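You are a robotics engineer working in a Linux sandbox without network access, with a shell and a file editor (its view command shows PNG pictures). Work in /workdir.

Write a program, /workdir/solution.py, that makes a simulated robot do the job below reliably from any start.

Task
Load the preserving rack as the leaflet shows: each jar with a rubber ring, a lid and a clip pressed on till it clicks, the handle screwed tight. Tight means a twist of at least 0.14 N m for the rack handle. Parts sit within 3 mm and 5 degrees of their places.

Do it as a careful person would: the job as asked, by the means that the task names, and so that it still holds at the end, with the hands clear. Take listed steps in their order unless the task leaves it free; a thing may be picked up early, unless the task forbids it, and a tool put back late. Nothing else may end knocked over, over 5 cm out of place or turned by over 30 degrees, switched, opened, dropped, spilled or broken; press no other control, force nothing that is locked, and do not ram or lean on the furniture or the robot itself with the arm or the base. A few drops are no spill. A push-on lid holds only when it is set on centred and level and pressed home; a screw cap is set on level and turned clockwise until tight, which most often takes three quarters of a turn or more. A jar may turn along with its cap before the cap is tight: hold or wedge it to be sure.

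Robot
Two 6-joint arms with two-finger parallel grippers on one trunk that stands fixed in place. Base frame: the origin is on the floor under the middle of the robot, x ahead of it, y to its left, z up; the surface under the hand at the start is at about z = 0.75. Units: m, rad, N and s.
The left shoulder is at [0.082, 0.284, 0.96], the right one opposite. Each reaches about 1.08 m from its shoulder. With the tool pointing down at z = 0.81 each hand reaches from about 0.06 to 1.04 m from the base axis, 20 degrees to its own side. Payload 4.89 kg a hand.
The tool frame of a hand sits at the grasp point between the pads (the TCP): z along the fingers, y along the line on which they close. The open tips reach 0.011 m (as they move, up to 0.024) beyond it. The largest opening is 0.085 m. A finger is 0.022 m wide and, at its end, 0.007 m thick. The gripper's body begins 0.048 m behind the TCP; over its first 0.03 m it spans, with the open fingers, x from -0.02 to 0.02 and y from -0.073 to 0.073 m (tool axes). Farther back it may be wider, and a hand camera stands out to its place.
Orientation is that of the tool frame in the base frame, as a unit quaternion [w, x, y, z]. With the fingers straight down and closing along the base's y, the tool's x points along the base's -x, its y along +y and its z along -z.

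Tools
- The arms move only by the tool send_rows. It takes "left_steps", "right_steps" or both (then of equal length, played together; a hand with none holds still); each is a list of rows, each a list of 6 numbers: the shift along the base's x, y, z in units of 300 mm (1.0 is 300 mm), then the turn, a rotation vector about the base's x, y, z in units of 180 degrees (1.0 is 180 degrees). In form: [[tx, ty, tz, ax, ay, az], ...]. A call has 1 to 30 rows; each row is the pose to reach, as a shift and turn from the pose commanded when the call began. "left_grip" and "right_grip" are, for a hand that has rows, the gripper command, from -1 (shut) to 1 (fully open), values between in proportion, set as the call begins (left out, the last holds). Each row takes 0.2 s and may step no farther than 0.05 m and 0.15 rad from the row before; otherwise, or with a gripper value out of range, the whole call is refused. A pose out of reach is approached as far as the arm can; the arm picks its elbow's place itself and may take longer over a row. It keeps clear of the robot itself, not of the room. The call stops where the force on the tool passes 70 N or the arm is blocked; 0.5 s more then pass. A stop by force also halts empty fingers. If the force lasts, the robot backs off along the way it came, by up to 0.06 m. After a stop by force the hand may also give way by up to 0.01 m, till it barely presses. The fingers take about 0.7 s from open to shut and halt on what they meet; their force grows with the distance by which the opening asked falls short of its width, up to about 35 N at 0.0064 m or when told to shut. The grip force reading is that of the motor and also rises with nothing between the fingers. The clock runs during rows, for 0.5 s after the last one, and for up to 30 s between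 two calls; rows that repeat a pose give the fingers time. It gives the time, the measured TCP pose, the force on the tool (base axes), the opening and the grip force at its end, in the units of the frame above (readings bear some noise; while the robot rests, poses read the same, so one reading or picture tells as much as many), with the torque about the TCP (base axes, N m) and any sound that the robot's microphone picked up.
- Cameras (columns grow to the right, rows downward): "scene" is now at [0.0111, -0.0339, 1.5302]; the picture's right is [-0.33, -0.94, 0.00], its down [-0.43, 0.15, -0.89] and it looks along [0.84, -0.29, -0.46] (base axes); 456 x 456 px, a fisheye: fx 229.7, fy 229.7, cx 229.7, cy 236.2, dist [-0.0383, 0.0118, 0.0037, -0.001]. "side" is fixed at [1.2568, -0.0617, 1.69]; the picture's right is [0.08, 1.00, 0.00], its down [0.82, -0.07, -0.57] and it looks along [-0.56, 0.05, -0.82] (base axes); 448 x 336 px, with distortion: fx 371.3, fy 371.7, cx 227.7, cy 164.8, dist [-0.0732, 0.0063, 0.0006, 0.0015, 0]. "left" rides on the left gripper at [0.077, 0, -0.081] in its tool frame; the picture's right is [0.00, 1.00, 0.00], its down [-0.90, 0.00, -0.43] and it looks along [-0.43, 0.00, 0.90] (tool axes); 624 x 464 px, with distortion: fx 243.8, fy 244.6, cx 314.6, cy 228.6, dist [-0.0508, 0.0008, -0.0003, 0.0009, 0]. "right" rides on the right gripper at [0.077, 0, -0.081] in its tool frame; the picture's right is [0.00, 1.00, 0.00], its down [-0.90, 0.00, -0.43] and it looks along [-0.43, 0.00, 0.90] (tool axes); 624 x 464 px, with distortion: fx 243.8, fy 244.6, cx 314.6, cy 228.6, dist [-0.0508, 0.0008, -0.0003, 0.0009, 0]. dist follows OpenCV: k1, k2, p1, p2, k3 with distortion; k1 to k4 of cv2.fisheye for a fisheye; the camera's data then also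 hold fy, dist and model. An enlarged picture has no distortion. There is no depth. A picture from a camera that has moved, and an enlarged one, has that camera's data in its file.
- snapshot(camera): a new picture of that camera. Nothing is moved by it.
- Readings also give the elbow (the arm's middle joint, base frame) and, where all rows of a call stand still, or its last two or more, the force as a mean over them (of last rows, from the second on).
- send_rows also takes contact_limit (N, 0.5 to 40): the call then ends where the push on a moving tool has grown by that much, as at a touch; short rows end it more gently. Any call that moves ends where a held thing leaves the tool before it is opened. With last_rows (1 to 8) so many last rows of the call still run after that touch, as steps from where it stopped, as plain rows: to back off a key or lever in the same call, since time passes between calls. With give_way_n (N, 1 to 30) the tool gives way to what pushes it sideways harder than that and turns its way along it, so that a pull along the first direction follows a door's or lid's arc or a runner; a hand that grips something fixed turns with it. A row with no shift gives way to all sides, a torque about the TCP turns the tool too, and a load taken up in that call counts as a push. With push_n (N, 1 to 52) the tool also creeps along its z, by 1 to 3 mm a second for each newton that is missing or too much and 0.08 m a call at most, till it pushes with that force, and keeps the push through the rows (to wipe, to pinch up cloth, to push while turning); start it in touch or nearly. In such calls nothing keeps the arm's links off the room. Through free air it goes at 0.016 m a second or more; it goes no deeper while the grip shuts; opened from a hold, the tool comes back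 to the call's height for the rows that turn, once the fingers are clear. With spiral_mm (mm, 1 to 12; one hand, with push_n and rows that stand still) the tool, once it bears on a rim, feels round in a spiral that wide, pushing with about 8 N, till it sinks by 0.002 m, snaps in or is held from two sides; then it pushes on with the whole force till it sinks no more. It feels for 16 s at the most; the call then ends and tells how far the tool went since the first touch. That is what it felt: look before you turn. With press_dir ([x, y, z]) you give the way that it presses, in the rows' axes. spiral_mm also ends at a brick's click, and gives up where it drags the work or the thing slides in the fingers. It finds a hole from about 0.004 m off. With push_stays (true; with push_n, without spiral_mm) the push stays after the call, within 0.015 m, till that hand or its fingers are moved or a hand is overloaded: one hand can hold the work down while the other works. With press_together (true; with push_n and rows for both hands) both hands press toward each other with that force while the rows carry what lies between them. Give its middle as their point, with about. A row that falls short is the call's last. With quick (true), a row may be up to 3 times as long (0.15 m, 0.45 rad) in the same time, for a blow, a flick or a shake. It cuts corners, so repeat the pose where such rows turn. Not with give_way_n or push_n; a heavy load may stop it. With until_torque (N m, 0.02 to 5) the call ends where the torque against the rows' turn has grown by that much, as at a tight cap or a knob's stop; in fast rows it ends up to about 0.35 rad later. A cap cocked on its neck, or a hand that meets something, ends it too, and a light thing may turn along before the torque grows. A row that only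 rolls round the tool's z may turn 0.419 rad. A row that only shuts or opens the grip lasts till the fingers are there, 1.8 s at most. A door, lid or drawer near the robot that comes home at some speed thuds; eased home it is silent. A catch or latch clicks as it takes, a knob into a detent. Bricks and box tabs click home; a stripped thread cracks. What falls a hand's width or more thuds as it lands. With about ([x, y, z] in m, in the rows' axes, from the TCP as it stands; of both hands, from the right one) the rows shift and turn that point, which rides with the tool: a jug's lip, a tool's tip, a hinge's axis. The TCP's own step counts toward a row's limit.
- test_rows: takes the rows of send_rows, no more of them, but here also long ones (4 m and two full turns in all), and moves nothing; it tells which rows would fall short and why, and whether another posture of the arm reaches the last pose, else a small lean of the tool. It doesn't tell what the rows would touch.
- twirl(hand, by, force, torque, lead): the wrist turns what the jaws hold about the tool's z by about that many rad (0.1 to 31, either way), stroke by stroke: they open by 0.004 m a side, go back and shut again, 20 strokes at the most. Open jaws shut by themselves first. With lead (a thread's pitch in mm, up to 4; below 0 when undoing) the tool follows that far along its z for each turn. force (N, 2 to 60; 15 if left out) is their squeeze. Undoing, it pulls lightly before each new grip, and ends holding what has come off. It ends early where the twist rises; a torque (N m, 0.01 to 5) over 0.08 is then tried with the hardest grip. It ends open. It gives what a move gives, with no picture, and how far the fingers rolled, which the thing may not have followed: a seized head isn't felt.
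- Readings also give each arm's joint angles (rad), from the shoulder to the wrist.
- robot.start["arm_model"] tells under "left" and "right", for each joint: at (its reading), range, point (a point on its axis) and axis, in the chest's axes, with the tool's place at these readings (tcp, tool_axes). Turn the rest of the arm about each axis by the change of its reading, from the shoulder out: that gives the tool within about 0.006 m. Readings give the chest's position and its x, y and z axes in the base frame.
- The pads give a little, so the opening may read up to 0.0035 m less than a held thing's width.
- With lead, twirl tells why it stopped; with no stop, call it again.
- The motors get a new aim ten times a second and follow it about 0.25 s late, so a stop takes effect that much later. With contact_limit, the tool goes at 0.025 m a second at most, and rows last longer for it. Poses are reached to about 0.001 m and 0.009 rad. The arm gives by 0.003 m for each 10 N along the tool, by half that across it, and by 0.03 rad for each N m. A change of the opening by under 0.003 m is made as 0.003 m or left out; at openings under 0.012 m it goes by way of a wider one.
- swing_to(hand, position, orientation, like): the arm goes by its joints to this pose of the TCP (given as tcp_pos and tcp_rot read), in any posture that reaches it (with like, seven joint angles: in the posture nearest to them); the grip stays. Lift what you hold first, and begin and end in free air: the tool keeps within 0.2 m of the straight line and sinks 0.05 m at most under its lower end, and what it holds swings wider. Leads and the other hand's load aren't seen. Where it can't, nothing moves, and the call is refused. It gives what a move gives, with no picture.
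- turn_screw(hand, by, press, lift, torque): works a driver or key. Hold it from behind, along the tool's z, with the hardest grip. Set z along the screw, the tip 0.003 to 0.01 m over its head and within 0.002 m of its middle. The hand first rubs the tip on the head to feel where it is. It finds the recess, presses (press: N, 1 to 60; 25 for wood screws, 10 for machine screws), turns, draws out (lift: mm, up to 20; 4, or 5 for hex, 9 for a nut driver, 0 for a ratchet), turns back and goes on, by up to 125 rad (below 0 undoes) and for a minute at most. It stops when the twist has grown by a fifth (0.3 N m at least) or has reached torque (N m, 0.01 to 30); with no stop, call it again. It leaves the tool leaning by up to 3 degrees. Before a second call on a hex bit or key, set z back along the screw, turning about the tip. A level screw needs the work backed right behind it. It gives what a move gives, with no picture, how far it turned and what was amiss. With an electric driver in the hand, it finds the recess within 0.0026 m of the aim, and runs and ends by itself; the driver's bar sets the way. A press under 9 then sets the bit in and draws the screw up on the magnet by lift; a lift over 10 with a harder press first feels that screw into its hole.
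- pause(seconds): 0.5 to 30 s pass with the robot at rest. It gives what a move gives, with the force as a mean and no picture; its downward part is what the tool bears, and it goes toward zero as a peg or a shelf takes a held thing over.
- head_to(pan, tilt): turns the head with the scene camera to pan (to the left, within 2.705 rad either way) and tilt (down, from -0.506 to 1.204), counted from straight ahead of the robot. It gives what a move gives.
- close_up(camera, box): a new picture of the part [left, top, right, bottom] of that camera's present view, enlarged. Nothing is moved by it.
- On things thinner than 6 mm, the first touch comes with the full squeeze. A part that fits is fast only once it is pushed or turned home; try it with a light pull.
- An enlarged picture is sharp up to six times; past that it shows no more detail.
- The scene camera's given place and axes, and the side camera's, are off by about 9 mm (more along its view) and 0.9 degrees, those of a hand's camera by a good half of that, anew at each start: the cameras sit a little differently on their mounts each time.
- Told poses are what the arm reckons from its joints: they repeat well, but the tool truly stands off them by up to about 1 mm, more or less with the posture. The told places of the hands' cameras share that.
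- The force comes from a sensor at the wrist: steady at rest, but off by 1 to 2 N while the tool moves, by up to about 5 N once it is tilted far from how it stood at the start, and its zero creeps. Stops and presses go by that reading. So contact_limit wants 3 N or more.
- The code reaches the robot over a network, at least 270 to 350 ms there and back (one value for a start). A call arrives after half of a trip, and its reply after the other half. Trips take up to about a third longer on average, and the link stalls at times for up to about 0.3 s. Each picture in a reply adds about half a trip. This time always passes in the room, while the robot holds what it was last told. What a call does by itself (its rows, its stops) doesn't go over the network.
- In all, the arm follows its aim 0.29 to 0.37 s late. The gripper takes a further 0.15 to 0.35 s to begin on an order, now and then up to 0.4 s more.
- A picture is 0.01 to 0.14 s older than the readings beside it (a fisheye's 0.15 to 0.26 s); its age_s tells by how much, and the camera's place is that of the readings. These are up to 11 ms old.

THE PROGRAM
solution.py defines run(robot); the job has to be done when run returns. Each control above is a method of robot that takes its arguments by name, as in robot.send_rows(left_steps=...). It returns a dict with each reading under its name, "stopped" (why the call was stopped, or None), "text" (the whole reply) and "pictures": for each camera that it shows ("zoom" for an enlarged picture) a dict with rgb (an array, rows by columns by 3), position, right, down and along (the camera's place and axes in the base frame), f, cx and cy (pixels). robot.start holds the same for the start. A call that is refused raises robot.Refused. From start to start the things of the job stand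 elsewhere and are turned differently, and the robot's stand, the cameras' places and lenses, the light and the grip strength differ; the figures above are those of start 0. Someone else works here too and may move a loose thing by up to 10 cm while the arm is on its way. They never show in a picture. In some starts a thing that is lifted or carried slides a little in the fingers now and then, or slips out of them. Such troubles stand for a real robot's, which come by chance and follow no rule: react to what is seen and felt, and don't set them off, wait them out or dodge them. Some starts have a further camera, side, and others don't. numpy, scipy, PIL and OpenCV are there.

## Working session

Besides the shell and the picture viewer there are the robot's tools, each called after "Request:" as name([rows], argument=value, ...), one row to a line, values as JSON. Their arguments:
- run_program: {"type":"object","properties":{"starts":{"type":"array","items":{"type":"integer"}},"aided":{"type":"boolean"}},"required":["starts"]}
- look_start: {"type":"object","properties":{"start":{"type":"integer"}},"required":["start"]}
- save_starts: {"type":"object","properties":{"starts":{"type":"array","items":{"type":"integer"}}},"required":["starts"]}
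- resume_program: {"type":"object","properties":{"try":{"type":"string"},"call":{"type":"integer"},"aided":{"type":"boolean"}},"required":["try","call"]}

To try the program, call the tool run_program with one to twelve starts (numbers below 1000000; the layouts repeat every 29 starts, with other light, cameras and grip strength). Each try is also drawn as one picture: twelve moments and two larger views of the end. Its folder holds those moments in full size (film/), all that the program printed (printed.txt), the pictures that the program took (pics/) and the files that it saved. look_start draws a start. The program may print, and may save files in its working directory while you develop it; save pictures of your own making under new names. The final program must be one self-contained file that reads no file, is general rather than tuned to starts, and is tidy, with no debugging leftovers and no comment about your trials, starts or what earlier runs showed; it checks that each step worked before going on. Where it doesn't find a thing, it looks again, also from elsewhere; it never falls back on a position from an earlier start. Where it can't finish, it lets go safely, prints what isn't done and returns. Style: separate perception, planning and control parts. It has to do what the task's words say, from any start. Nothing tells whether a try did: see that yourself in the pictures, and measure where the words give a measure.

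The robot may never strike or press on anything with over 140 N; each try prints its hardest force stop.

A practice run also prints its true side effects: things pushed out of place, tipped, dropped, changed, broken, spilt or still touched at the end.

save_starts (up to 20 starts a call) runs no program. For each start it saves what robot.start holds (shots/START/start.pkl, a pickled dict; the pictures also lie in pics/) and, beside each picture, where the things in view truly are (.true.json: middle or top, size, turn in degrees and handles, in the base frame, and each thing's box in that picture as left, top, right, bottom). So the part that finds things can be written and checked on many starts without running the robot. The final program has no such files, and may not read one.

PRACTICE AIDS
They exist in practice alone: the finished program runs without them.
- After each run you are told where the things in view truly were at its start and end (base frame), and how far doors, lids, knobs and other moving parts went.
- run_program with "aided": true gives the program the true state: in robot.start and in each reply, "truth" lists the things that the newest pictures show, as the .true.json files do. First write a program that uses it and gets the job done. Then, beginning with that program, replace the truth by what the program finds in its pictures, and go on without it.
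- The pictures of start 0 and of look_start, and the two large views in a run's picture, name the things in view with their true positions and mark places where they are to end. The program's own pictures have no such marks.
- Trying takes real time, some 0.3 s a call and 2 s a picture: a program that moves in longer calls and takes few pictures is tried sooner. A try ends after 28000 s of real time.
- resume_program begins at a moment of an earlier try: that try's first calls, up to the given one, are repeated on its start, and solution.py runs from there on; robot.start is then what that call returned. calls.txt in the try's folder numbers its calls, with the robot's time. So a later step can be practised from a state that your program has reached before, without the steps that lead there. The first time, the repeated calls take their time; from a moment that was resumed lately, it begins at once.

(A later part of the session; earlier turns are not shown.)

```bash
cd /workdir/dev; cat src/00* 2>/dev/null; cat src/10_geometry.py src/20_shapes.py src/25_kit.py
```

```text
"""Loads the preserving rack: four jars, each with ring, lid and clip, then the handle.

Parts of this file: geometry, perception, planning, control and the task itself.
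Units are metres, radians and newtons; a pose is a 4 x 4 matrix in the base frame.
"""
import copy
import functools
import itertools
from dataclasses import dataclass, field, replace

import cv2
import numpy as np
from scipy.spatial.transform import Rotation

# ======================================================================================
# Geometry
# ======================================================================================
MM = 1e-3
DEG = np.pi / 180
X, Y, Z = np.eye(3)


def frame(position=(0, 0, 0), turn=(0, 0, 0)):
    """The pose with this position and rotation vector."""
    pose = np.eye(4)
    pose[:3, :3] = cv2.Rodrigues(np.asarray(turn, float))[0]
    pose[:3, 3] = position
    return pose


def turned(turn):
    return frame(turn=turn)


def shifted(pose, shift):
    pose = pose.copy()
    pose[..., :3, 3] += shift
    return pose


def inverse(pose):
    return np.linalg.inv(pose)


def carry(pose, points):
    """Points given in the pose's own axes, in the base frame (for one pose or many)."""
    return points @ np.swapaxes(pose[..., :3, :3], -1, -2) + pose[..., None, :3, 3]


def difference(start, end):
    """Shift and rotation vector, in base axes, that lead from one pose to the other."""
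    turn = Rotation.from_matrix(end[:3, :3] @ start[:3, :3].T).as_rotvec()
    return end[:3, 3] - start[:3, 3], turn


def nudged(pose, shift, turn):
    """The pose shifted, and turned about its own origin, in base axes."""
    result = shifted(pose, shift)
    result[:3, :3] = turned(turn)[:3, :3] @ pose[:3, :3]
    return result


def between(start, end, share):
    shift, turn = difference(start, end)
    return nudged(start, share * shift, share * turn)


def norm(vectors):
    return np.linalg.norm(vectors, axis=-1)


def unit(vectors):
    return vectors / (norm(vectors)[..., None] + 1e-12)


def dot(a, b):
    return np.sum(a * b, axis=-1)


def angle(a, b):
    return np.arccos(np.clip(dot(unit(a), unit(b)), -1, 1))


def grid(*axes):
    return np.stack(np.meshgrid(*axes, indexing="ij"), -1).reshape(-1, len(axes))


def pointing(position, z_axis, x_hint):
    """The pose with this z axis whose x axis comes nearest to the hint."""
    z = unit(np.asarray(z_axis, float))
    y = unit(np.cross(z, x_hint))
    pose = frame(position)
    pose[:3, :3] = np.column_stack([np.cross(y, z), y, z])
    return pose


class Solids:
    """A set of boxes and cylinders; a cylinder's axis is its own z."""

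    def __init__(self, poses=(), halves=(), round_=()):
        self.poses = np.reshape(poses, (-1, 4, 4))
        self.halves = np.reshape(halves, (-1, 3))
        self.round = np.array(round_, bool)

    def __add__(self, other):
        return Solids(np.r_[self.poses, other.poses], np.r_[self.halves, other.halves],
                      np.r_[self.round, other.round])

    def at(self, pose):
        return Solids(pose @ self.poses, self.halves, self.round)

    def grown(self, margin):
        return Solids(self.poses, self.halves + margin, self.round)

    def _local(self, points):
        return (points - self.poses[:, None, :3, 3]) @ self.poses[:, :3, :3]

    def distance(self, points, most=0.03):
        """Signed distance from each point to the nearest solid, capped at `most`."""
        flat = points.reshape(-1, 3)
        result = np.full(len(flat), most)
        low, high = flat.min(0) - most, flat.max(0) + most
        for pose, half, is_round in zip(self.poses, self.halves, self.round):
            span = np.abs(pose[:3, :3]) @ half
            if np.any(pose[:3, 3] - span > high) or np.any(pose[:3, 3] + span < low):
                continue
            local = np.abs((flat - pose[:3, 3]) @ pose[:3, :3])
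            out = local - half
            if is_round:
                out[:, 0], out[:, 1] = np.hypot(local[:, 0], local[:, 1]) - half[0], -1
            inside = np.minimum(np.maximum(np.maximum(out[:, 0], out[:, 1]), out[:, 2]), 0)
            out = np.maximum(out, 0)
            result = np.minimum(result, np.sqrt(np.einsum("ij,ij->i", out, out)) + inside)
        return result.reshape(points.shape[:-1])

    def hide(self, points, eye):
        """Whether a solid lies between each point and the eye."""
        start = self._local(points)
        way = self._local(eye[None]) - start + 1e-12
        ends = np.stack([-self.halves[:, None] - start, self.halves[:, None] - start]) / way
        enter, leave = ends.min(0).max(-1), ends.max(0).min(-1)
        a, b = dot(way[..., :2], way[..., :2]), dot(way[..., :2], start[..., :2])
        c = dot(start[..., :2], start[..., :2]) - self.halves[:, :1] ** 2
        root = np.sqrt(np.maximum(b * b - a * c, 0))
        enter = np.where(self.round[:, None], np.maximum(enter, (-b - root) / a), enter)
        leave = np.where(self.round[:, None], np.minimum(leave, (-b + root) / a), leave)
        return np.any(np.minimum(leave, 1) > np.maximum(enter, 0), axis=0)

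    def surface(self, step):
        """Points all over the solids' surfaces, about a step apart."""
        result = []
        for pose, half, is_round in zip(self.poses, self.halves, self.round):
            if is_round:
                heights = np.linspace(-half[2], half[2], int(2 * half[2] / step) + 2)
                count = max(8, int(2 * np.pi * half[0] / step))
                points = np.concatenate([circle(half[0], z, count)[:, :3] for z in heights])
            else:
                points = grid(*[np.linspace(-h, h, int(2 * h / step) + 2) for h in half])
                points = points[np.any(np.abs(points) > half - 1e-9, axis=1)]
            result.append(carry(pose, points))
        return np.concatenate(result)


def box(x, y, z):
    """The box between the two limits given for each axis."""
    limits = np.array([x, y, z], float)
    return Solids(frame(limits.mean(1)), np.ptp(limits, axis=1) / 2, [False])


def cylinder(radius, low, high):
    return Solids(frame((0, 0, (low + high) / 2)), (radius, radius, (high - low) / 2), [True])


def union(solids):
    return sum(solids, Solids())


def circle(radius, height, count=72):
    """Edge samples round the z axis: each row holds a point and the tangent there."""
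    turn = np.arange(count) * 2 * np.pi / count
    c, s = np.cos(turn), np.sin(turn)
    return np.column_stack([radius * c, radius * s, height + 0 * c, -s, c, 0 * c])


def segment(start, end, step=1.5 * MM):
    """Edge samples along a straight line."""
    start, end = np.array(start, float), np.array(end, float)
    count = max(1, round(norm(end - start) / step))
    points = start + (np.arange(count)[:, None] + 0.5) / count * (end - start)
    return np.column_stack([points, np.tile(unit(end - start), (count, 1))])


def carry_edges(pose, edges):
    return np.column_stack([carry(pose, edges[:, :3]), edges[:, 3:] @ pose[:3, :3].T])


# ======================================================================================
# What the parts and the hand look like
# ======================================================================================
ANY_COLOUR = np.eye(3) * 0.65
LIGHT_AND_BLUE = np.array([[0.3, 0.5, 0.2], [-1, 0, 1]])
GREEN_ON_RED = np.array([[-1.5, 1.5, 0]])
RED_ON_GREEN = np.array([[0.6, -0.6, 0]])


@dataclass(eq=False)
class Look:
    """The edges that a camera sees of a thing, as edge samples in the thing's axes."""
    edges: np.ndarray = field(default_factory=lambda: np.zeros((0, 6)))
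    opaque: Solids = Solids()       # what hides some of them
    near: tuple = ()                # radius and height (mm) of rims that show toward the eye
    far: tuple = ()                 # and of those that show away from it
    walls: tuple = ()               # radius and height (mm) of both ends of round walls

    def seen_from(self, eye):
        bearing, distance = np.arctan2(eye[1], eye[0]), norm(eye[:2])
        edges = [self.edges]
        for sign, circles in ((1, self.near), (-1, self.far)):
            for radius, height in np.reshape(circles, (-1, 2)) * MM:
                rim = circle(radius, height)
                edges.append(rim[sign * dot(rim[:, :2], eye[:2] - rim[:, :2]) > 0])
        for radius, low, top_radius, high in np.reshape(self.walls, (-1, 4)) * MM:
            if distance > 1.2 * radius:
                for turn in bearing + np.arccos(radius / distance) * np.array([-1, 1]):
                    out = np.array([np.cos(turn), np.sin(turn), 0])
                    edges.append(segment(radius * out + low * Z, top_radius * out + high * Z))
        edges = np.concatenate(edges)
        end_on = np.abs(dot(edges[:, 3:], unit(eye - edges[:, :3]))) > 0.97
        return edges[~end_on & ~self.opaque.hide(edges[:, :3], eye)]


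@dataclass(eq=False)
class Kind:
    """A sort of thing. Its z axis is up when it is in its place."""
    name: str
    solids: Solids                  # what a hand can run into
    looks: tuple                    # how it looks from above and, if that differs, from the side
    contrast: np.ndarray            # the colour differences in which its edges show
    round: bool = True

    def __post_init__(self):
        self.points = self.solids.surface(6 * MM)
        self.radius = norm(self.points).max()


@dataclass(eq=False)
class Thing:
    kind: Kind
    pose: np.ndarray
    score: float = 0.0              # how well the picture bore it out, up to 1

    @property
    def position(self):
        return self.pose[:3, 3]

    @property
    def tilt(self):
        return angle(self.pose[:3, 2], Z)

    @property
    def solids(self):
        return self.kind.solids.at(self.pose)


def rims(*circles, count=72):
    return np.concatenate([circle(radius * MM, z * MM, count) for radius, z in circles])


def cylinders(*sizes):
    return union(cylinder(*np.multiply(size, MM)) for size in sizes)


def boxes(*sizes):
    return union(box(*np.multiply(size, MM)) for size in sizes)


def lines(*ends):
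    return np.concatenate([segment(*np.multiply(pair, MM)) for pair in ends])


def make_clip():
    """A steel U with flared legs; the bridge runs along x and carries a loop to hold."""
    outside = [(0, 20.4), (11, 20.4), (11, 7.2), (30.1, 7.2), (30.1, -15), (32, -20.2)]
    inside = [(0, 5.6), (28.6, 5.6), (28.6, -15)]
    loop = [(0, 18.8), (9, 18.8), (9, 7.2)]
    ends = []
    for side in (-1, 1):
        for path, y in itertools.product((outside, inside, loop), (-7, 7)):
            ends += [[(side * x, y, z) for x, z in pair] for pair in zip(path, path[1:])]
        ends += [[(side * x, y, z) for y in (-7, 7)] for x, z in outside[1::2]]
    width = (-7, 7)
    legs = boxes(((28.6, 30.1), width, (-20.4, 7)), ((-30.1, -28.6), width, (-20.4, 7)),
                 ((-30.1, 30.1), width, (5.6, 7.2)))
    sheets = boxes(((9, 11), width, (7, 20.4)), ((-11, -9), width, (7, 20.4)),
                   ((-11, 11), width, (18.8, 20.4)))
    look = Look(lines(*ends), (legs + sheets).grown(-0.1 * MM))
    return Kind("clip", legs + boxes(((-11, 11), width, (7, 20.4))), (look,), ANY_COLOUR, False)


def make_rack():
    """A round plate with four wells; the origin is in the middle of the plate's top."""
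    well = rims((28.2, 20.2), (30.8, 20.2))
    edges = [carry_edges(frame(place), well) for place in WELLS]
    edges += [rims((100, 0), count=180), rims((10.1, 6.3))]
    cups = union(cylinder(30.8 * MM, 0, 20.2 * MM).at(frame(place)) for place in WELLS)
    look = Look(np.concatenate(edges), cups.grown(-0.2 * MM))
    return Kind("rack", cylinders((100, -5, 0), (10, 0, 6), (3, 0, 20)) + cups, (look,),
                ANY_COLOUR, False)


def make_open_fingers():
    """The edges of the wide open fingers that the hand's own camera sees, in tool axes."""
    half = np.array([
        [(11.41, 43.77, -24.92), (11.41, 43.83, 5)], [(11.41, 48.78, -24.92), (11.41, 48.84, 5)],
        [(11.41, 44.63, -26.92), (11.41, 48.04, -26.92)], [(-5, 42.2, 10.16), (5, 42.2, 10.16)],
        [(-10.11, 42.14, -20), (-10.11, 42.2, 5)], [(11, 44.33, 7.59), (11, 48.04, 7.59)],
        [(10.66, 6, -48.82), (10.66, 14.32, -48.82)],
        [(10.16, 15.32, -48.82), (4.66, 16.67, -48.82)]]) * MM
    edges = [segment(*pair, 0.7 * MM) for pair in np.r_[half, half * (1, -1, 1)]]
    pivot = frame(CAMERA_MOUNT[:3, 3])
    datum = pivot @ frame((0.78 * MM, 0, -0.24 * MM), -0.3 * DEG * Y) @ inverse(pivot)
    look = Look(carry_edges(datum, np.concatenate(edges)))
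    return Kind("fingers", boxes(((-11, 11), (-49, 49), (-49, 11))), (look,), ANY_COLOUR, False)


CAMERA_MOUNT = pointing((0.077, 0, -0.0814), (-np.sin(25.5 * DEG), 0, np.cos(25.5 * DEG)), Y)
WELLS = grid((1, -1), (1, -1), (0,)) * 46.1 * MM
PLUMS = cylinders((24, -37, 17), (17, 17, 36.8))
JAR = Kind("jar", cylinders((27, -42, 33), (21.5, 33, 42)), (
    Look(np.r_[rims((17.55, 37.2), (17.8, 42), count=120), rims((27, 33), (21.5, 40))], PLUMS,
         near=((27, 26.5), (25, 25), (27.1, -39)), walls=((27, -39, 27, 17),)),
    Look(rims((24.4, -37.7), (17.55, 37.2), (20, 42), (27, 33)), PLUMS, walls=(
        (24.6, -37, 24.6, 16), (24.6, 16, 17.6, 26), (17.6, 26, 17.6, 37), (27, -39, 27, 17),
        (27, 27, 27, 33), (21.5, 33, 21.5, 40)))), LIGHT_AND_BLUE)
RING = Kind("ring", cylinders((27, -1.5, 1.5)), (
    Look(near=((27, -1), (22.2, 1)), far=((27, 1), (22.2, -1))),), RED_ON_GREEN)
LID = Kind("lid", cylinders((27, -6.5, 6.5)), (Look(rims((26.9, 6.2), count=120)),), GREEN_ON_RED)
HANDLE = Kind("handle", cylinders((14, -12, 15), (5, -100, -12), (8, -119.6, -99.6)), (
    Look(np.r_[rims((14, 11), (10, 15), (14, -12)), rims((8, -99.6), (8, -119.6), count=48)],
         cylinders((13.8, -11.8, 11), (4.9, -99, -12), (7.9, -119.5, -99.7)),
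         walls=((14, -12, 14, 11), (5, -99, 5, -12), (8, -119, 8, -100))),), ANY_COLOUR)
CLIP, RACK, OPEN_FINGERS = make_clip(), make_rack(), make_open_fingers()


def fingertip(opening):
    """How far the fingertips reach beyond the TCP; they swing on links."""
    return np.sqrt(0.0575 ** 2 - (opening / 2 - 0.0057) ** 2) - 0.033


def gripper_solids(opening):
    """The fingers and the palm at this opening, in tool axes."""
    pad, tip = opening / 2 / MM, fingertip(opening) / MM
    finger = [((-11, 11), (pad, pad + 7), (tip - 12, tip)),
              ((-11, 11), (pad, pad + 13), (tip - 40, tip - 12)),
              ((-18, 18), (pad, pad + 28), (tip - 62, tip - 40))]
    mirrored = [(x, (-y[1], -y[0]), z) for x, y, z in finger]
    return boxes(*finger, *mirrored, ((-20, 20), (-66, 66), (-95, -48)))


WRIST_AND_CAMERA = cylinders((40, -200, -90)) + boxes(((38, 98), (-18, 18), (-125, -82)),
                                                      ((-55, -31), (-17, 17), (-121, -82)))
```

```bash
cd /workdir/dev; cat src/30_view.py src/32_locate.py
```

```text
# ======================================================================================
# Perception
# ======================================================================================
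TABLE_TOP = 0.750
FEWEST_SAMPLES = 12


class View:
    """An enlarged picture of a hand camera, with the camera's corrected pose."""

    def __init__(self, picture, mount=CAMERA_MOUNT, cover=Solids()):
        told = pointing(picture["position"], picture["along"], picture["right"])
        self.tool = told @ inverse(CAMERA_MOUNT)
        self.pose = self.tool @ mount
        self.eye = self.pose[:3, 3]
        self.cover = cover.at(self.tool)
        self.focal, self.centre = picture["f"], np.array([picture["cx"], picture["cy"]])
        rgb = cv2.GaussianBlur(np.asarray(picture["rgb"], np.float32), (0, 0), 0.8)
        self.log = np.log(rgb + 12)
        self.size = np.array(rgb.shape[1::-1])
        self.target = self.on_level(self.size / 2, TABLE_TOP)
        self._fields = {}

    def behind(self, solids):
        """The same view, with these solids hiding what is behind them."""
        view = copy.copy(self)
        view.cover = self.cover + solids
        return view

    def project(self, points):
        local = (points - self.eye) @ self.pose[:3, :3]
        return local[..., :2] / np.maximum(local[..., 2:], 0.01) * self.focal + self.centre

    def project_edges(self, points, tangents):
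        """The pixels of edge samples, and the edges' normals in the picture."""
        pixels = self.project(points)
        along = unit(self.project(points + tangents * 1e-4) - pixels)
        return pixels, along[..., ::-1] * (-1, 1)

    def on_level(self, pixels, height):
        """Where the rays through these pixels meet a level plane."""
        flat = (np.asarray(pixels, float) - self.centre) / self.focal
        rays = np.concatenate([flat, np.ones_like(flat[..., :1])], -1) @ self.pose[:3, :3].T
        return self.eye + rays * (height - self.eye[2]) / np.minimum(rays[..., 2:], -0.05)

    def shows(self, points, border=4):
        pixels = self.project(points)
        return np.all((pixels > border) & (pixels < self.size - 1 - border), axis=-1)

    def pixel_size(self, point):
        return max((point - self.eye) @ self.pose[:3, 2], 0.01) / self.focal

    def edge_field(self, kind, grain, point):
        """Edge directions as doubled angles, in cells of about `grain` metres at the point.

        Returns the field and a cell's size in pixels."""
        cell = 2 ** (max(0, round(2 * np.log2(grain / self.pixel_size(point)))) / 2)
        key = kind.contrast.tobytes(), cell
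        if key not in self._fields:
            image = cv2.resize(cv2.transform(self.log, kind.contrast), None, fx=1 / cell,
                               fy=1 / cell, interpolation=cv2.INTER_AREA)
            gx, gy = (np.atleast_3d(cv2.Sobel(image, cv2.CV_32F, 1 - k, k)) / 8 for k in (0, 1))
            xx, yy, xy = dot(gx, gx), dot(gy, gy), dot(gx, gy)
            doubled = np.dstack([xx - yy, 2 * xy]) / (xx + yy + 0.025 ** 2)[..., None]
            self._fields[key] = cv2.GaussianBlur(doubled, (0, 0), 1.0)
        return self._fields[key], cell


def sample(image, pixels, border=cv2.BORDER_REPLICATE):
    """The image's values at a 2-d array of pixel positions."""
    return cv2.remap(image, pixels.astype(np.float32), None, cv2.INTER_LINEAR, borderMode=border)


def doubled(normals):
    x, y = normals[..., 0], normals[..., 1]
    return np.stack([x * x - y * y, 2 * x * y], -1)


def facing_edges(kind, pose, view):
    """The edge samples on the camera's side of a thing, in the thing's own axes."""
    eye = carry(inverse(pose), view.eye[None])[0]
    return kind.looks[-1 if angle(eye, Z) > 66 * DEG else 0].seen_from(eye)


def outline(kind, pose, view, every=1):
    """Those of them that this view should show."""
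    edges = facing_edges(kind, pose, view)[::every]
    points = carry(pose, edges[:, :3])
    return edges[view.shows(points) & ~view.cover.hide(points, view.eye)]


def agreement(kind, poses, edges, view, grain):
    """For each pose and sample, how well an edge of the picture lies along it, and its normal."""
    image, cell = view.edge_field(kind, grain, poses[0, :3, 3])
    tangents = edges[:, 3:] @ np.swapaxes(poses[:, :3, :3], 1, 2)
    pixels, normals = view.project_edges(carry(poses, edges[:, :3]), tangents)
    seen = sample(image, (pixels + 0.5) / cell - 0.5, cv2.BORDER_CONSTANT)
    return dot(seen, doubled(normals)), normals


def rate(kind, pose, view, grain=0.3 * MM):
    """How well the picture bears out the thing. It takes edges that run in all directions."""
    edges = outline(kind, pose, view)
    if len(edges) < FEWEST_SAMPLES:
        return 0.0
    (support,), (normals,) = agreement(kind, pose[None], edges, view, grain)
    weights = (normals @ circle(1, 0, 16)[:8, :2].T) ** 2
    weakest = np.min(support @ weights / weights.sum(0))
    shown = len(edges) / len(facing_edges(kind, pose, view))
    return (support.mean() + 2 * weakest) / 3 * min(1, shown / 0.5)


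def scan(kind, poses, view, radius, grain=1.0 * MM):
    """Slides each pose across the picture by up to `radius`; gives them best first."""
    image, cell = view.edge_field(kind, grain, poses[0][:3, 3])
    reach = int(radius / view.pixel_size(poses[0][:3, 3]) / cell) + 1
    windows = np.lib.stride_tricks.sliding_window_view(
        np.pad(image, ((reach, reach + 1), (reach, reach + 1), (0, 0))), (2 * reach + 1,) * 2, (0, 1))
    results = []
    for pose in poses:
        edges = carry_edges(pose, outline(kind, pose, view, every=2))
        if len(edges) < FEWEST_SAMPLES:
            continue
        pixels, normals = view.project_edges(edges[:, :3], edges[:, 3:])
        column, row = np.rint((pixels + 0.5) / cell - 0.5).astype(int).T
        scores = np.tensordot(doubled(normals).astype(np.float32), windows[row, column], 2)
        slide = (np.array(np.unravel_index(scores.argmax(), scores.shape))[::-1] - reach) * cell
        place = view.on_level(view.project(pose[:3, 3]) + slide, pose[2, 3])
        results.append(Thing(kind, shifted(pose, place - pose[:3, 3]), scores.max() / len(edges)))
    return sorted(results, key=lambda thing: -thing.score)


def freedom(shifts=(), turns=()):
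    """Ways in which a pose may change, each as large as is likely: rows of shift and turn."""
    return np.array([[*way, 0, 0, 0] for way in shifts] + [[0, 0, 0, *way] for way in turns])


def search(kind, pose, view, ways, grain, ground=None, rounds=7, count=240):
    """Cross-entropy search for the pose whose edges agree best with the picture.

    With `ground` given, the thing has to rest on it."""
    edges = outline(kind, pose, view, every=2)
    if len(edges) < FEWEST_SAMPLES:
        return pose
    if ground is not None:
        underside = kind.points[np.argsort(ground.distance(carry(pose, kind.points)))[:160:2]]
    random = np.random.default_rng(0)
    mean, spread = np.zeros(len(ways)), np.eye(len(ways))
    for _ in range(rounds):
        tries = random.multivariate_normal(mean, spread, count)
        changes = tries @ ways
        poses = shifted(np.tile(pose, (count, 1, 1)), changes[:, :3])
        poses[:, :3, :3] = Rotation.from_rotvec(changes[:, 3:]).as_matrix() @ pose[:3, :3]
        scores = agreement(kind, poses, edges, view, grain)[0].mean(-1) - 0.002 * dot(tries, tries)
        if ground is not None:
            scores -= unrest(ground, carry(poses, underside))
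        best = tries[np.argsort(-scores)[:count // 10]]
        mean, spread = best.mean(0), 0.25 * spread + 0.75 * np.cov(best.T)
    change = mean @ ways
    return nudged(pose, change[:3], change[3:])


def unrest(ground, points):
    """The penalty for a thing with these surface points if it floats or is sunk."""
    return 0.02 * np.maximum(np.abs(ground.distance(points).min(-1)) / MM - 1, 0)


def edge_gaps(kind, view, pixels, normals, reach):
    """How many pixels along its normal each sample is from an edge, and whether it has one."""
    steps = np.arange(-reach - 1.5, reach + 1.6, 0.5)
    across = pixels[:, None] + steps[:, None] * normals[:, None]
    along = 1.5 * normals[:, None, ::-1] * (-1, 1)
    profile = sum(sample(view.log, across + k * along) for k in (-1, 0, 1)) / 3 @ kind.contrast.T
    slope = norm(profile[:, 2:] - profile[:, :-2])
    before, here, after = slope[:, :-2], slope[:, 1:-1], slope[:, 2:]
    peaks = (here >= before) & (here > after) & (here > 0.015)
    merit = peaks * np.sqrt(here) * np.exp(-0.5 * (steps[2:-2] / (0.6 * reach)) ** 2)
    best = np.arange(len(pixels)), merit.argmax(1)
    bend = np.minimum(before[best] - 2 * here[best] + after[best], -1e-9)
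    return steps[2:-2][best[1]] + 0.25 * (before[best] - after[best]) / bend, merit[best] > 0


def fit(kind, pose, views, ways, reaches=(1.2 * MM, 0.8 * MM, 0.5 * MM, 0.4 * MM)):
    """Draws the thing's edges onto the nearest edges in the pictures, by least squares."""
    total = np.zeros(len(ways))
    for reach in reaches:
        slopes, gaps = [np.zeros((0, len(ways)))], [np.zeros(0)]
        for view in views:
            edges = carry_edges(pose, outline(kind, pose, view))
            if len(edges) < FEWEST_SAMPLES:
                continue
            points, size = edges[:, :3], view.pixel_size(pose[:3, 3])
            pixels, normals = view.project_edges(points, edges[:, 3:])
            window = max(2.0, reach / size)
            gap, found = edge_gaps(kind, view, pixels, normals, window)
            motion = ways[:, None, :3] + np.cross(ways[:, None, 3:], points - pose[:3, 3])
            slope = dot(view.project(points + 1e-3 * motion) - pixels, normals).T * 1e3
            slopes.append(slope[found] * 4 / window)
            gaps.append(gap[found] * 4 / window)
        slopes, gaps, step = np.concatenate(slopes), np.concatenate(gaps), np.zeros(len(ways))
        for _ in range(8):
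            weighted = slopes.T * 0.2 / (1 + (gaps - slopes @ step) ** 2)
            step = np.linalg.solve(weighted @ slopes + np.eye(len(ways)), weighted @ gaps - total)
        total += step
        change = step @ ways
        pose = nudged(pose, change[:3], change[3:])
    return pose


def calibrate(views):
    """Where the camera truly sits on its hand, from pictures of the open fingers.

    The first view shows both fingers. Returns the mount and how well the fingers fit."""
    tool = views[0].tool
    axes = tool[:3, :3].T
    depths = [shifted(tool, views[0].pose[:3, 2] * depth) for depth in np.arange(-20, 21, 1.5) * MM]
    results = []
    for guess in scan(OPEN_FINGERS, depths, views[0], 16 * MM, 0.5 * MM)[:5]:
        pose = search(OPEN_FINGERS, guess.pose, views[0],
                      freedom(axes * 1.5 * MM, axes * 0.7 * DEG), 0.4 * MM)
        pose = fit(OPEN_FINGERS, pose, views, freedom(axes * 5 * MM, axes * 2 * DEG),
                   np.array([0.8, 0.6, 0.4, 0.3, 0.2, 0.2]) * MM)
        results.append((inverse(pose) @ views[0].pose, rate(OPEN_FINGERS, pose, views[0], 0.1 * MM)))
    return max(results, key=lambda result: result[1])


BOARD_THICKNESS = 12 * MM
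RACK_THICKNESS = 5 * MM
RAIL_HEIGHT = 7 * MM
STANDS = {RING: boxes(((-42, 42), (-14, 14), (0, 7))), HANDLE: boxes(((-20, 20), (-20, 20), (0, 20)))}
WORKSPACE = np.array([(0.42, -0.66), (1.12, 0.44)])
LEAST_SCORE = {JAR: 0.3, LID: 0.4, RING: 0.45, CLIP: 0.27, HANDLE: 0.3, RACK: 0.5}
LEVEL_WAYS = freedom([X * 2 * MM, Y * 2 * MM], [Z * 5 * DEG])


class Bench:
    """What stays put: the table, the board under the rack, and the leaflet behind the board."""

    def __init__(self, rack):
        self.origin = shifted(rack, -RACK_THICKNESS * Z)
        self.board_top = self.origin[2, 3]
        self.table_top = self.board_top - BOARD_THICKNESS
        self.sides = np.array([(-0.5, 0.5), (-0.5, 0.5)])   # of the board, along the rack's x and y
        self.stands = Solids()                              # of the rings and the handle

    @property
    def board(self):
        return box(*self.sides, (-0.1, 0)).at(self.origin)

    @property
    def ground(self):
        return box((-1, 3), (-2, 2), (self.table_top - 0.1, self.table_top)) + self.board

    @property
    def backdrop(self):
        """The leaning leaflet and whatever stands farther back."""
        back = self.sides[0, 1]
        foot = self.origin @ frame((back + 0.02, 0, -BOARD_THICKNESS), Y * 25 * DEG)
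        return (box((0, 0.1), (-0.22, 0.24), (0, 0.31)).at(foot)
                + box((back + 0.15, 1), (-1, 1), (-0.1, 0.4)).at(self.origin))

    def add_stand(self, thing):
        place = [*thing.position[:2], self.board_top]
        self.stands += STANDS[thing.kind].at(shifted(self.origin, place - self.origin[:3, 3]))

    def inside_board(self, points):
        """How far inside the board's outline each point lies; negative outside."""
        local = carry(inverse(self.origin), points.reshape(-1, 3))[:, :2]
        depth = np.minimum(local - self.sides[:, 0], self.sides[:, 1] - local).min(-1)
        return depth.reshape(points.shape[:-1])

    def before_leaflet(self, points):
        local = (points - self.origin[:3, 3]) @ self.origin[:3, :3]
        beside = np.abs(local[..., 1]) > 0.24
        return local[..., 0] < self.sides[0, 1] + np.where(beside, 0.08, 0.02)

    def white(self, view):
        """The board's colour in this view, from the palest places near the rack."""
        points = carry(self.origin, grid(np.arange(-0.1, 0.1, 0.01), np.arange(-0.3, 0.3, 0.01), [0]))
        colours = sample(view.log, view.project(points[view.shows(points)])[None])[0]
        return np.median(colours[colours[:, 2] >= np.percentile(colours[:, 2], 70)], axis=0)

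    def measure_board(self, view):
        """Takes over those sides of the board at which this view shows white giving way to wood."""
        steps, white = np.arange(0.105, 0.45, MM), self.white(view)
        for axis, sign in itertools.product((0, 1), (-1, 1)):
            abreast = np.arange(-0.3, 0.3, 0.004) if axis == 0 else np.arange(-0.15, 0.1, 0.004)
            points = abreast[:, None, None] * np.eye(3)[1 - axis] + sign * np.outer(steps, np.eye(3)[axis])
            points = carry(self.origin, points.reshape(-1, 3))
            shown = (view.shows(points) & ~view.cover.hide(points, view.eye)).reshape(-1, len(steps))
            colour = sample(view.log, view.project(points).reshape(-1, len(steps), 2)) - white
            wood = np.sum(shown & (colour[..., 0] - colour[..., 2] > 0.27), axis=0)
            share = np.where(shown.sum(0) > 25, wood / np.maximum(shown.sum(0), 1), np.nan)
            runs = np.lib.stride_tricks.sliding_window_view(share, 26)
            edges = (runs[:, :8].max(1) < 0.55) & (runs[:, 8:].min(1) >= 0.55)
            if edges.any():
                self.sides[axis, int(sign > 0)] = sign * steps[edges.argmax() + 8]


def level_postures(kind):
    """The ways in which a thing stands or lies on a level surface."""
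    spins = [turned(Z * turn) for turn in np.arange(36) * 10 * DEG]
    lying = [spin @ turned(X * 90 * DEG) for spin in spins]
    return {JAR: [np.eye(4)] + lying, CLIP: spins[:18] + lying}.get(kind, [np.eye(4)])


def leaning_postures(kind):
    """The ways in which a thing leans on an edge."""
    if kind is CLIP:
        return [lying @ turned(way * 24 * DEG)
                for lying in level_postures(CLIP)[18:] for way in (X, -X, Z, -Z)]
    if kind in (LID, RING):
        return [turned(way[:3] * 20 * DEG) for way in circle(1, 0, 8)]
    return []


def set_down(kind, pose, view, pixel, height):
    """The pose slid along the pixel's ray till the thing's lowest point is at that height."""
    under = pose[2, 3] - carry(pose, kind.points)[:, 2].min()
    return shifted(pose, view.on_level(pixel, height + under) - pose[:3, 3])


def free_ways(kind, pose, view, across, deep, turn):
    """All the ways a thing can move, but for a round thing's spin."""
    sight = pointing(0 * Z, pose[:3, 3] - view.eye, view.pose[:3, 0])[:3, :3].T
    axes = pose[:3, :3].T[:2 if kind.round else 3]
    return freedom(sight * [[across], [across], [deep]], axes * turn)


def refine(kind, pose, view, ways):
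    """The thing fitted to the picture, moving only in these ways."""
    pose = search(kind, pose, view, ways, 0.7 * MM, rounds=5, count=40 * len(ways))
    pose = fit(kind, pose, [view], ways)
    return Thing(kind, pose, rate(kind, pose, view))


def refine_freely(kind, pose, view, ground=None):
    """The thing fitted to the picture in any posture; resting on the ground, if given."""
    for grain, size in ((1.0 * MM, 1), (0.5 * MM, 0.5)):
        ways = free_ways(kind, pose, view, 1.5 * MM, 6 * MM, 8 * DEG) * size
        pose = search(kind, pose, view, ways, grain, ground)
    deep = 4 * MM if ground is None else 0.3 * MM
    pose = fit(kind, pose, [view], free_ways(kind, pose, view, 2 * MM, deep, 4 * DEG))
    penalty = 0.06 if ground is None else 0.02 + unrest(ground, carry(pose, kind.points))
    return Thing(kind, pose, rate(kind, pose, view) - penalty)


def best_of(things):
    return max((thing for thing in things if thing), key=lambda thing: thing.score, default=None)


def locate(kind, view, spot, radius, bench):
    """The best match near this spot for a thing on the table, the board or its edge."""
    pixel, least = view.project(spot), 0.15
    inside, span = bench.inside_board(spot), radius + kind.radius
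    heights = [bench.board_top] * int(inside > -span) + [bench.table_top] * int(inside < span)
    if kind is RING and inside > 0:
        heights.append(bench.board_top + RAIL_HEIGHT)
    level, results = [], []
    for height in heights:
        guesses = [set_down(kind, pose, view, pixel, height) for pose in level_postures(kind)]
        level += [guess for guess in scan(kind, guesses, view, radius)[:4] if (
            bench.inside_board(guess.position) > -6 * MM if height > bench.table_top
            else bench.inside_board(carry(guess.pose, kind.points)).max() < 6 * MM)]
    for guess in sorted(level, key=lambda thing: -thing.score)[:3]:
        if guess.score > least:
            ways = LEVEL_WAYS[:2] if kind.round and guess.tilt < DEG else LEVEL_WAYS
            results.append(refine(kind, guess.pose, view, ways))
    if kind is JAR and results and best_of(results).tilt > 45 * DEG:
        both_ways = [nudged(best_of(results).pose, 0 * Z, Z * turn) for turn in (0, np.pi)]
        results += [refine(kind, guess.pose, view, LEVEL_WAYS)
                    for guess in scan(kind, both_ways, view, 0.015)]
    if abs(inside) < span and leaning_postures(kind):
        guesses = [set_down(kind, pose, view, pixel, bench.table_top)
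                   for pose in leaning_postures(kind)]
        leaning = [guess for guess in scan(kind, guesses, view, radius)[:12] if guess.score > least
                   and unrest(bench.board, carry(guess.pose, kind.points)) < 0.12]
        results += [refine_freely(kind, guess.pose, view, bench.ground) for guess in leaning[:3]]
    return best_of(results)


def hint(kind, view, white):
    """A rough map of where in the picture things of this kind may be."""
    red, green, blue = np.moveaxis(view.log - np.float32(white), -1, 0)
    if kind is CLIP:
        corners = cv2.cornerMinEigenVal(green, int(0.008 / view.pixel_size(view.target)) + 2)
        return np.minimum(np.sqrt(np.maximum(corners, 0)) * 25, 1)
    if kind is JAR:
        likely = (green < -0.45) & (blue - green > -0.15) & (blue - red < 0.12) & (green > -2.4)
    elif kind is LID:
        likely = (green - red > 0.07) & (green - blue > 0)
    elif kind is RACK:
        likely = blue - red > 0.4
    else:
        likely = (red - green > 0.5) & (blue - green < -0.15)
    return likely.astype(np.float32)


def has_colour(thing, view, white):
    """Whether the picture has the thing's colour within its outline; steel has none."""
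    if thing.kind is CLIP:
        return True
    inner = thing.kind.points * {RING: 0.92, LID: 0.5}.get(thing.kind, 0.4)
    pixels = view.project(carry(thing.pose, inner))
    return sample(hint(thing.kind, view, white), pixels[None]).mean() > 0.3


def candidates(kind, view, white, bench=None):
    """Spots in the open where a thing of this kind may be, the likeliest first."""
    pixels = grid(np.arange(0, view.size[1], 4), np.arange(0, view.size[0], 4))[:, ::-1] + 1.5
    height = TABLE_TOP + {JAR: 0.055, HANDLE: 0.13}.get(kind, 0.017)
    spots = view.on_level(pixels, height)
    allowed = np.all((spots[:, :2] > WORKSPACE[0]) & (spots[:, :2] < WORKSPACE[1]), axis=1)
    allowed &= ~view.cover.grown(3 * MM).hide(view.on_level(pixels, height - 0.017), view.eye)
    if bench is not None:
        allowed &= bench.before_leaflet(spots)
    shape = -(-view.size[::-1] // 4)
    likely = cv2.resize(hint(kind, view, white), tuple(shape[::-1]), interpolation=cv2.INTER_AREA)
    blur = (0.04 if kind is RACK else 0.013) / (4 * view.pixel_size(view.target))
    likely = cv2.GaussianBlur(likely * allowed.reshape(shape), (0, 0), blur).ravel()
    found = []
    while likely.max() > 0.08 and len(found) < 20:
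        found.append(spots[likely.argmax()])
        likely[norm(spots - found[-1]) < (0.12 if kind is RACK else 0.036)] = 0
    return found


def find_rack(view):
    """The rack, turned so that its x axis points away from the robot, or None."""
    results = []
    for spot in candidates(RACK, view, np.zeros(3))[:2]:
        guesses = [frame((*spot[:2], TABLE_TOP + BOARD_THICKNESS + RACK_THICKNESS), Z * turn)
                   for turn in np.arange(-42, 45, 6) * DEG]
        results += [refine(RACK, guess.pose, view, LEVEL_WAYS)
                    for guess in scan(RACK, guesses, view, 0.04, 2 * MM)[:1]]
    return best_of(rack for rack in results if rack.score > LEAST_SCORE[RACK])
```

```bash
cd /workdir/dev; cat src/34_scene.py
```

```text
SEAT_HEIGHT = {JAR: 42 * MM, RING: 76.5 * MM, LID: 84.5 * MM, CLIP: 86.5 * MM, HANDLE: 126.5 * MM}


@dataclass(eq=False)
class Place:
    """Where one part belongs, as the leaflet shows."""
    name: str
    kind: Kind
    offset: np.ndarray              # from the middle of the rack, in its axes
    below: list                     # the places under it, from the bottom up
    thing: Thing = None


class Scene:
    """What is known of the bench and the things on it."""

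    def __init__(self):
        self.rack, self.bench, self.things = None, None, []
        self.places = []
        for kind, (number, well) in itertools.product((JAR, RING, LID, CLIP), enumerate(WELLS)):
            self.places.append(Place(f"{kind.name} {number + 1}", kind, well,
                                     self.places[number::len(WELLS)]))
        self.places.append(Place("handle", HANDLE, 0 * Z, []))

    def loose(self, kind=None):
        placed = [place.thing for place in self.places]
        return [thing for thing in self.things if thing not in placed and kind in (None, thing.kind)]

    def wanted(self, kind):
        """How many things of this kind are still to be put in place."""
        return sum(place.kind is kind and not place.thing for place in self.places)

    def solids(self, without=(), near=None):
        """The solids of the rack and all things, or of those within a hand's width of a point."""
        return union(thing.solids for thing in [self.rack, *self.things] if thing not in without
                     and (near is None or norm(thing.position - near) < thing.kind.radius + 0.1))

    def landmark(self, place):
        """The thing on which a part is centred when it goes to this place."""
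        return place.below[2 if place.kind is CLIP else 0].thing if place.below else self.rack

    def seat(self, place):
        """The pose of the part in this place. The clips' bridges run along the rack's y."""
        pose = self.rack.pose @ frame(place.offset + SEAT_HEIGHT[place.kind] * Z, Z * 90 * DEG)
        if place.below:
            mark = self.landmark(place)
            pose[:3, 3] = mark.position + (SEAT_HEIGHT[place.kind] - SEAT_HEIGHT[mark.kind]) * Z
        return pose


class Camera:
    """The camera of one hand, and what can be found out with it."""

    FINGER_BOXES = (140, 200, 490, 460), (150, 240, 290, 344), (340, 240, 480, 344)
    OVERVIEW_BOX = (110, 0, 510, 300)

    def __init__(self, robot, arm):
        self.robot, self.arm = robot, arm
        lens = robot.start["pictures"][arm.side]
        self.focal, self.bend = lens["f"], lens["dist"][0]
        self.centre = np.array([lens["cx"], lens["cy"]])
        self.size = np.array(lens["rgb"].shape[1::-1])
        self.mount, self.white = CAMERA_MOUNT, np.zeros(3)

    def enlarge(self, limits):
        reply = self.robot.close_up(camera=self.arm.side, box=[int(limit) for limit in limits])
        return reply["pictures"]["zoom"]

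    def view(self, limits):
        return View(self.enlarge(limits), self.mount, gripper_solids(self.arm.opening + 1 * MM))

    def look(self, point, radius):
        """An enlarged view of what lies within this radius of the point."""
        local = carry(inverse(self.arm.pose @ self.mount), point[None])[0]
        flat = local[:2] / local[2]
        middle = self.centre + self.focal * flat * (1 + self.bend * flat @ flat)
        half = np.clip(self.focal * radius * norm(local) / local[2] ** 2 / self.size[1], 1 / 12, 0.5)
        middle = np.clip(middle, half * self.size, (1 - half) * self.size)
        return self.view([*(middle - half * self.size), *(middle + half * self.size)])

    def calibrate(self):
        """Learns the camera's true mount from the open fingers; tells whether that worked."""
        mount, score = calibrate([View(self.enlarge(limits)) for limits in self.FINGER_BOXES])
        if score > 0.68:
            self.mount = mount
        return score > 0.68

    def survey(self, scene, zone):
        """Adds to the scene what lies between these two limits of y and isn't known yet."""
        overview, close_ups = self.view(self.OVERVIEW_BOX), []
        scene.rack = scene.rack or find_rack(overview)
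        if scene.rack is None:
            return
        bench = scene.bench = scene.bench or Bench(scene.rack.pose)
        bench.measure_board(overview)
        self.white = bench.white(overview)
        untouched = not any(place.thing for place in scene.places)
        for kind in filter(scene.wanted, (JAR, HANDLE, RING, LID, CLIP)):
            known = scene.solids() + (bench.stands if kind is CLIP else Solids())
            for spot in candidates(kind, overview.behind(known), self.white, bench):
                same = union(thing.solids for thing in scene.things if thing.kind is kind)
                if not zone[0] < spot[1] < zone[1] or same.grown(8 * MM).hide(spot[None], overview.eye):
                    continue
                around = spot + circle(0.055, 0, 8)[:, :3]
                view = next((view for view in close_ups if view.shows(around).all()), None)
                if view is None:
                    view = self.look(spot, 0.06)
                    close_ups.append(view)
                thing = locate(kind, view.behind(scene.solids(near=spot)), spot, 0.028, bench)
                if self.is_real(thing, view, scene):
                    scene.things.append(thing)
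                    if untouched and kind in STANDS:
                        bench.add_stand(thing)

    def is_real(self, thing, view, scene, former=None):
        """Whether a match is good, has the right colour and isn't in the room of another thing."""
        if thing is None or thing.score < LEAST_SCORE[thing.kind]:
            return False
        taken = scene.solids([former]).distance(carry(thing.pose, thing.kind.points * 0.9)) < 0
        return (taken.mean() < 0.15 and has_colour(thing, view, self.white)
                and all(norm(other.position - thing.position) > 0.012
                        for other in scene.things if other.kind is thing.kind and other is not former))

    def find_again(self, thing, scene):
        """Measures a loose thing from close by; tells whether it is still about there."""
        view = self.look(thing.position, min(thing.kind.radius, 0.06) + 0.025)
        view = view.behind(scene.solids([thing], thing.position))
        found = locate(thing.kind, view, thing.position, 0.02, scene.bench)
        if found is None or found.score < LEAST_SCORE[thing.kind] + 0.2:
            found = best_of([found] + [refine_freely(thing.kind, guess.pose, view)
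                                       for guess in (thing, found) if guess])
        if not self.is_real(found, view, scene, thing):
            return False
        thing.pose, thing.score = found.pose, found.score
        return True

    def find_held(self, thing):
        """Measures how a thing sits in the fingers; tells whether it was seen there."""
        kind, (x, y, z) = thing.kind, self.arm.pose[:3, :3].T
        middle = carry(thing.pose, kind.points).mean(0)
        view = self.look(middle, min(kind.radius + 0.012, 0.06))
        slide = freedom([x * 1.5 * MM, y * 0.7 * MM, z * 1.5 * MM], [y * 4 * DEG, x * 2 * DEG, z * 2 * DEG])
        found = refine(kind, thing.pose, view, slide)
        if found.score < LEAST_SCORE[kind] + 0.2:
            guesses = [nudged(thing.pose, z * depth * MM, y * turn * DEG)
                       for depth in (0, 6) for turn in range(-40, 41, 8)]
            found = best_of([found] + [refine(kind, guess.pose, view, slide)
                                       for guess in scan(kind, guesses, view, 0.012)[:3]])
        if found.score > LEAST_SCORE[kind]:
            thing.pose, thing.score = found.pose, found.score
        return found.score > LEAST_SCORE[kind]

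    def find_landmark(self, place, scene):
        """Measures anew the thing on which a part is to be centred."""
        mark = scene.landmark(place)
        if mark is scene.rack:
            view = self.look(carry(mark.pose, place.offset[None] / 2)[0], 0.085)
        else:
            view = self.look(scene.seat(place)[:3, 3], 0.045)
        view = view.behind(scene.solids([mark, scene.rack] + [under.thing for under in place.below]))
        ways = freedom([X * 1.5 * MM, Y * 1.5 * MM, Z * 0.5 * MM], [] if mark.kind.round else [Z * DEG])
        found = refine(mark.kind, mark.pose, view, ways)
        if found.score > LEAST_SCORE[mark.kind]:
            mark.pose = found.pose
        return found.score > LEAST_SCORE[mark.kind]

    def find_seated(self, place, scene):
        """The part as it lies at this place, or None."""
        seat = scene.seat(place)
        view = self.look(seat[:3, 3], min(place.kind.radius, 0.06) + 0.015)
        ways = freedom([X * 1.5 * MM, Y * 1.5 * MM, Z * 0.7 * MM], [] if place.kind.round else [Z * 3 * DEG])
        found = best_of([refine(place.kind, seat, view, ways)] + [
            refine_freely(place.kind, shifted(seat, Z * rise * MM), view) for rise in (0, 7)])
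        return found if found.score > LEAST_SCORE[place.kind] else None
```

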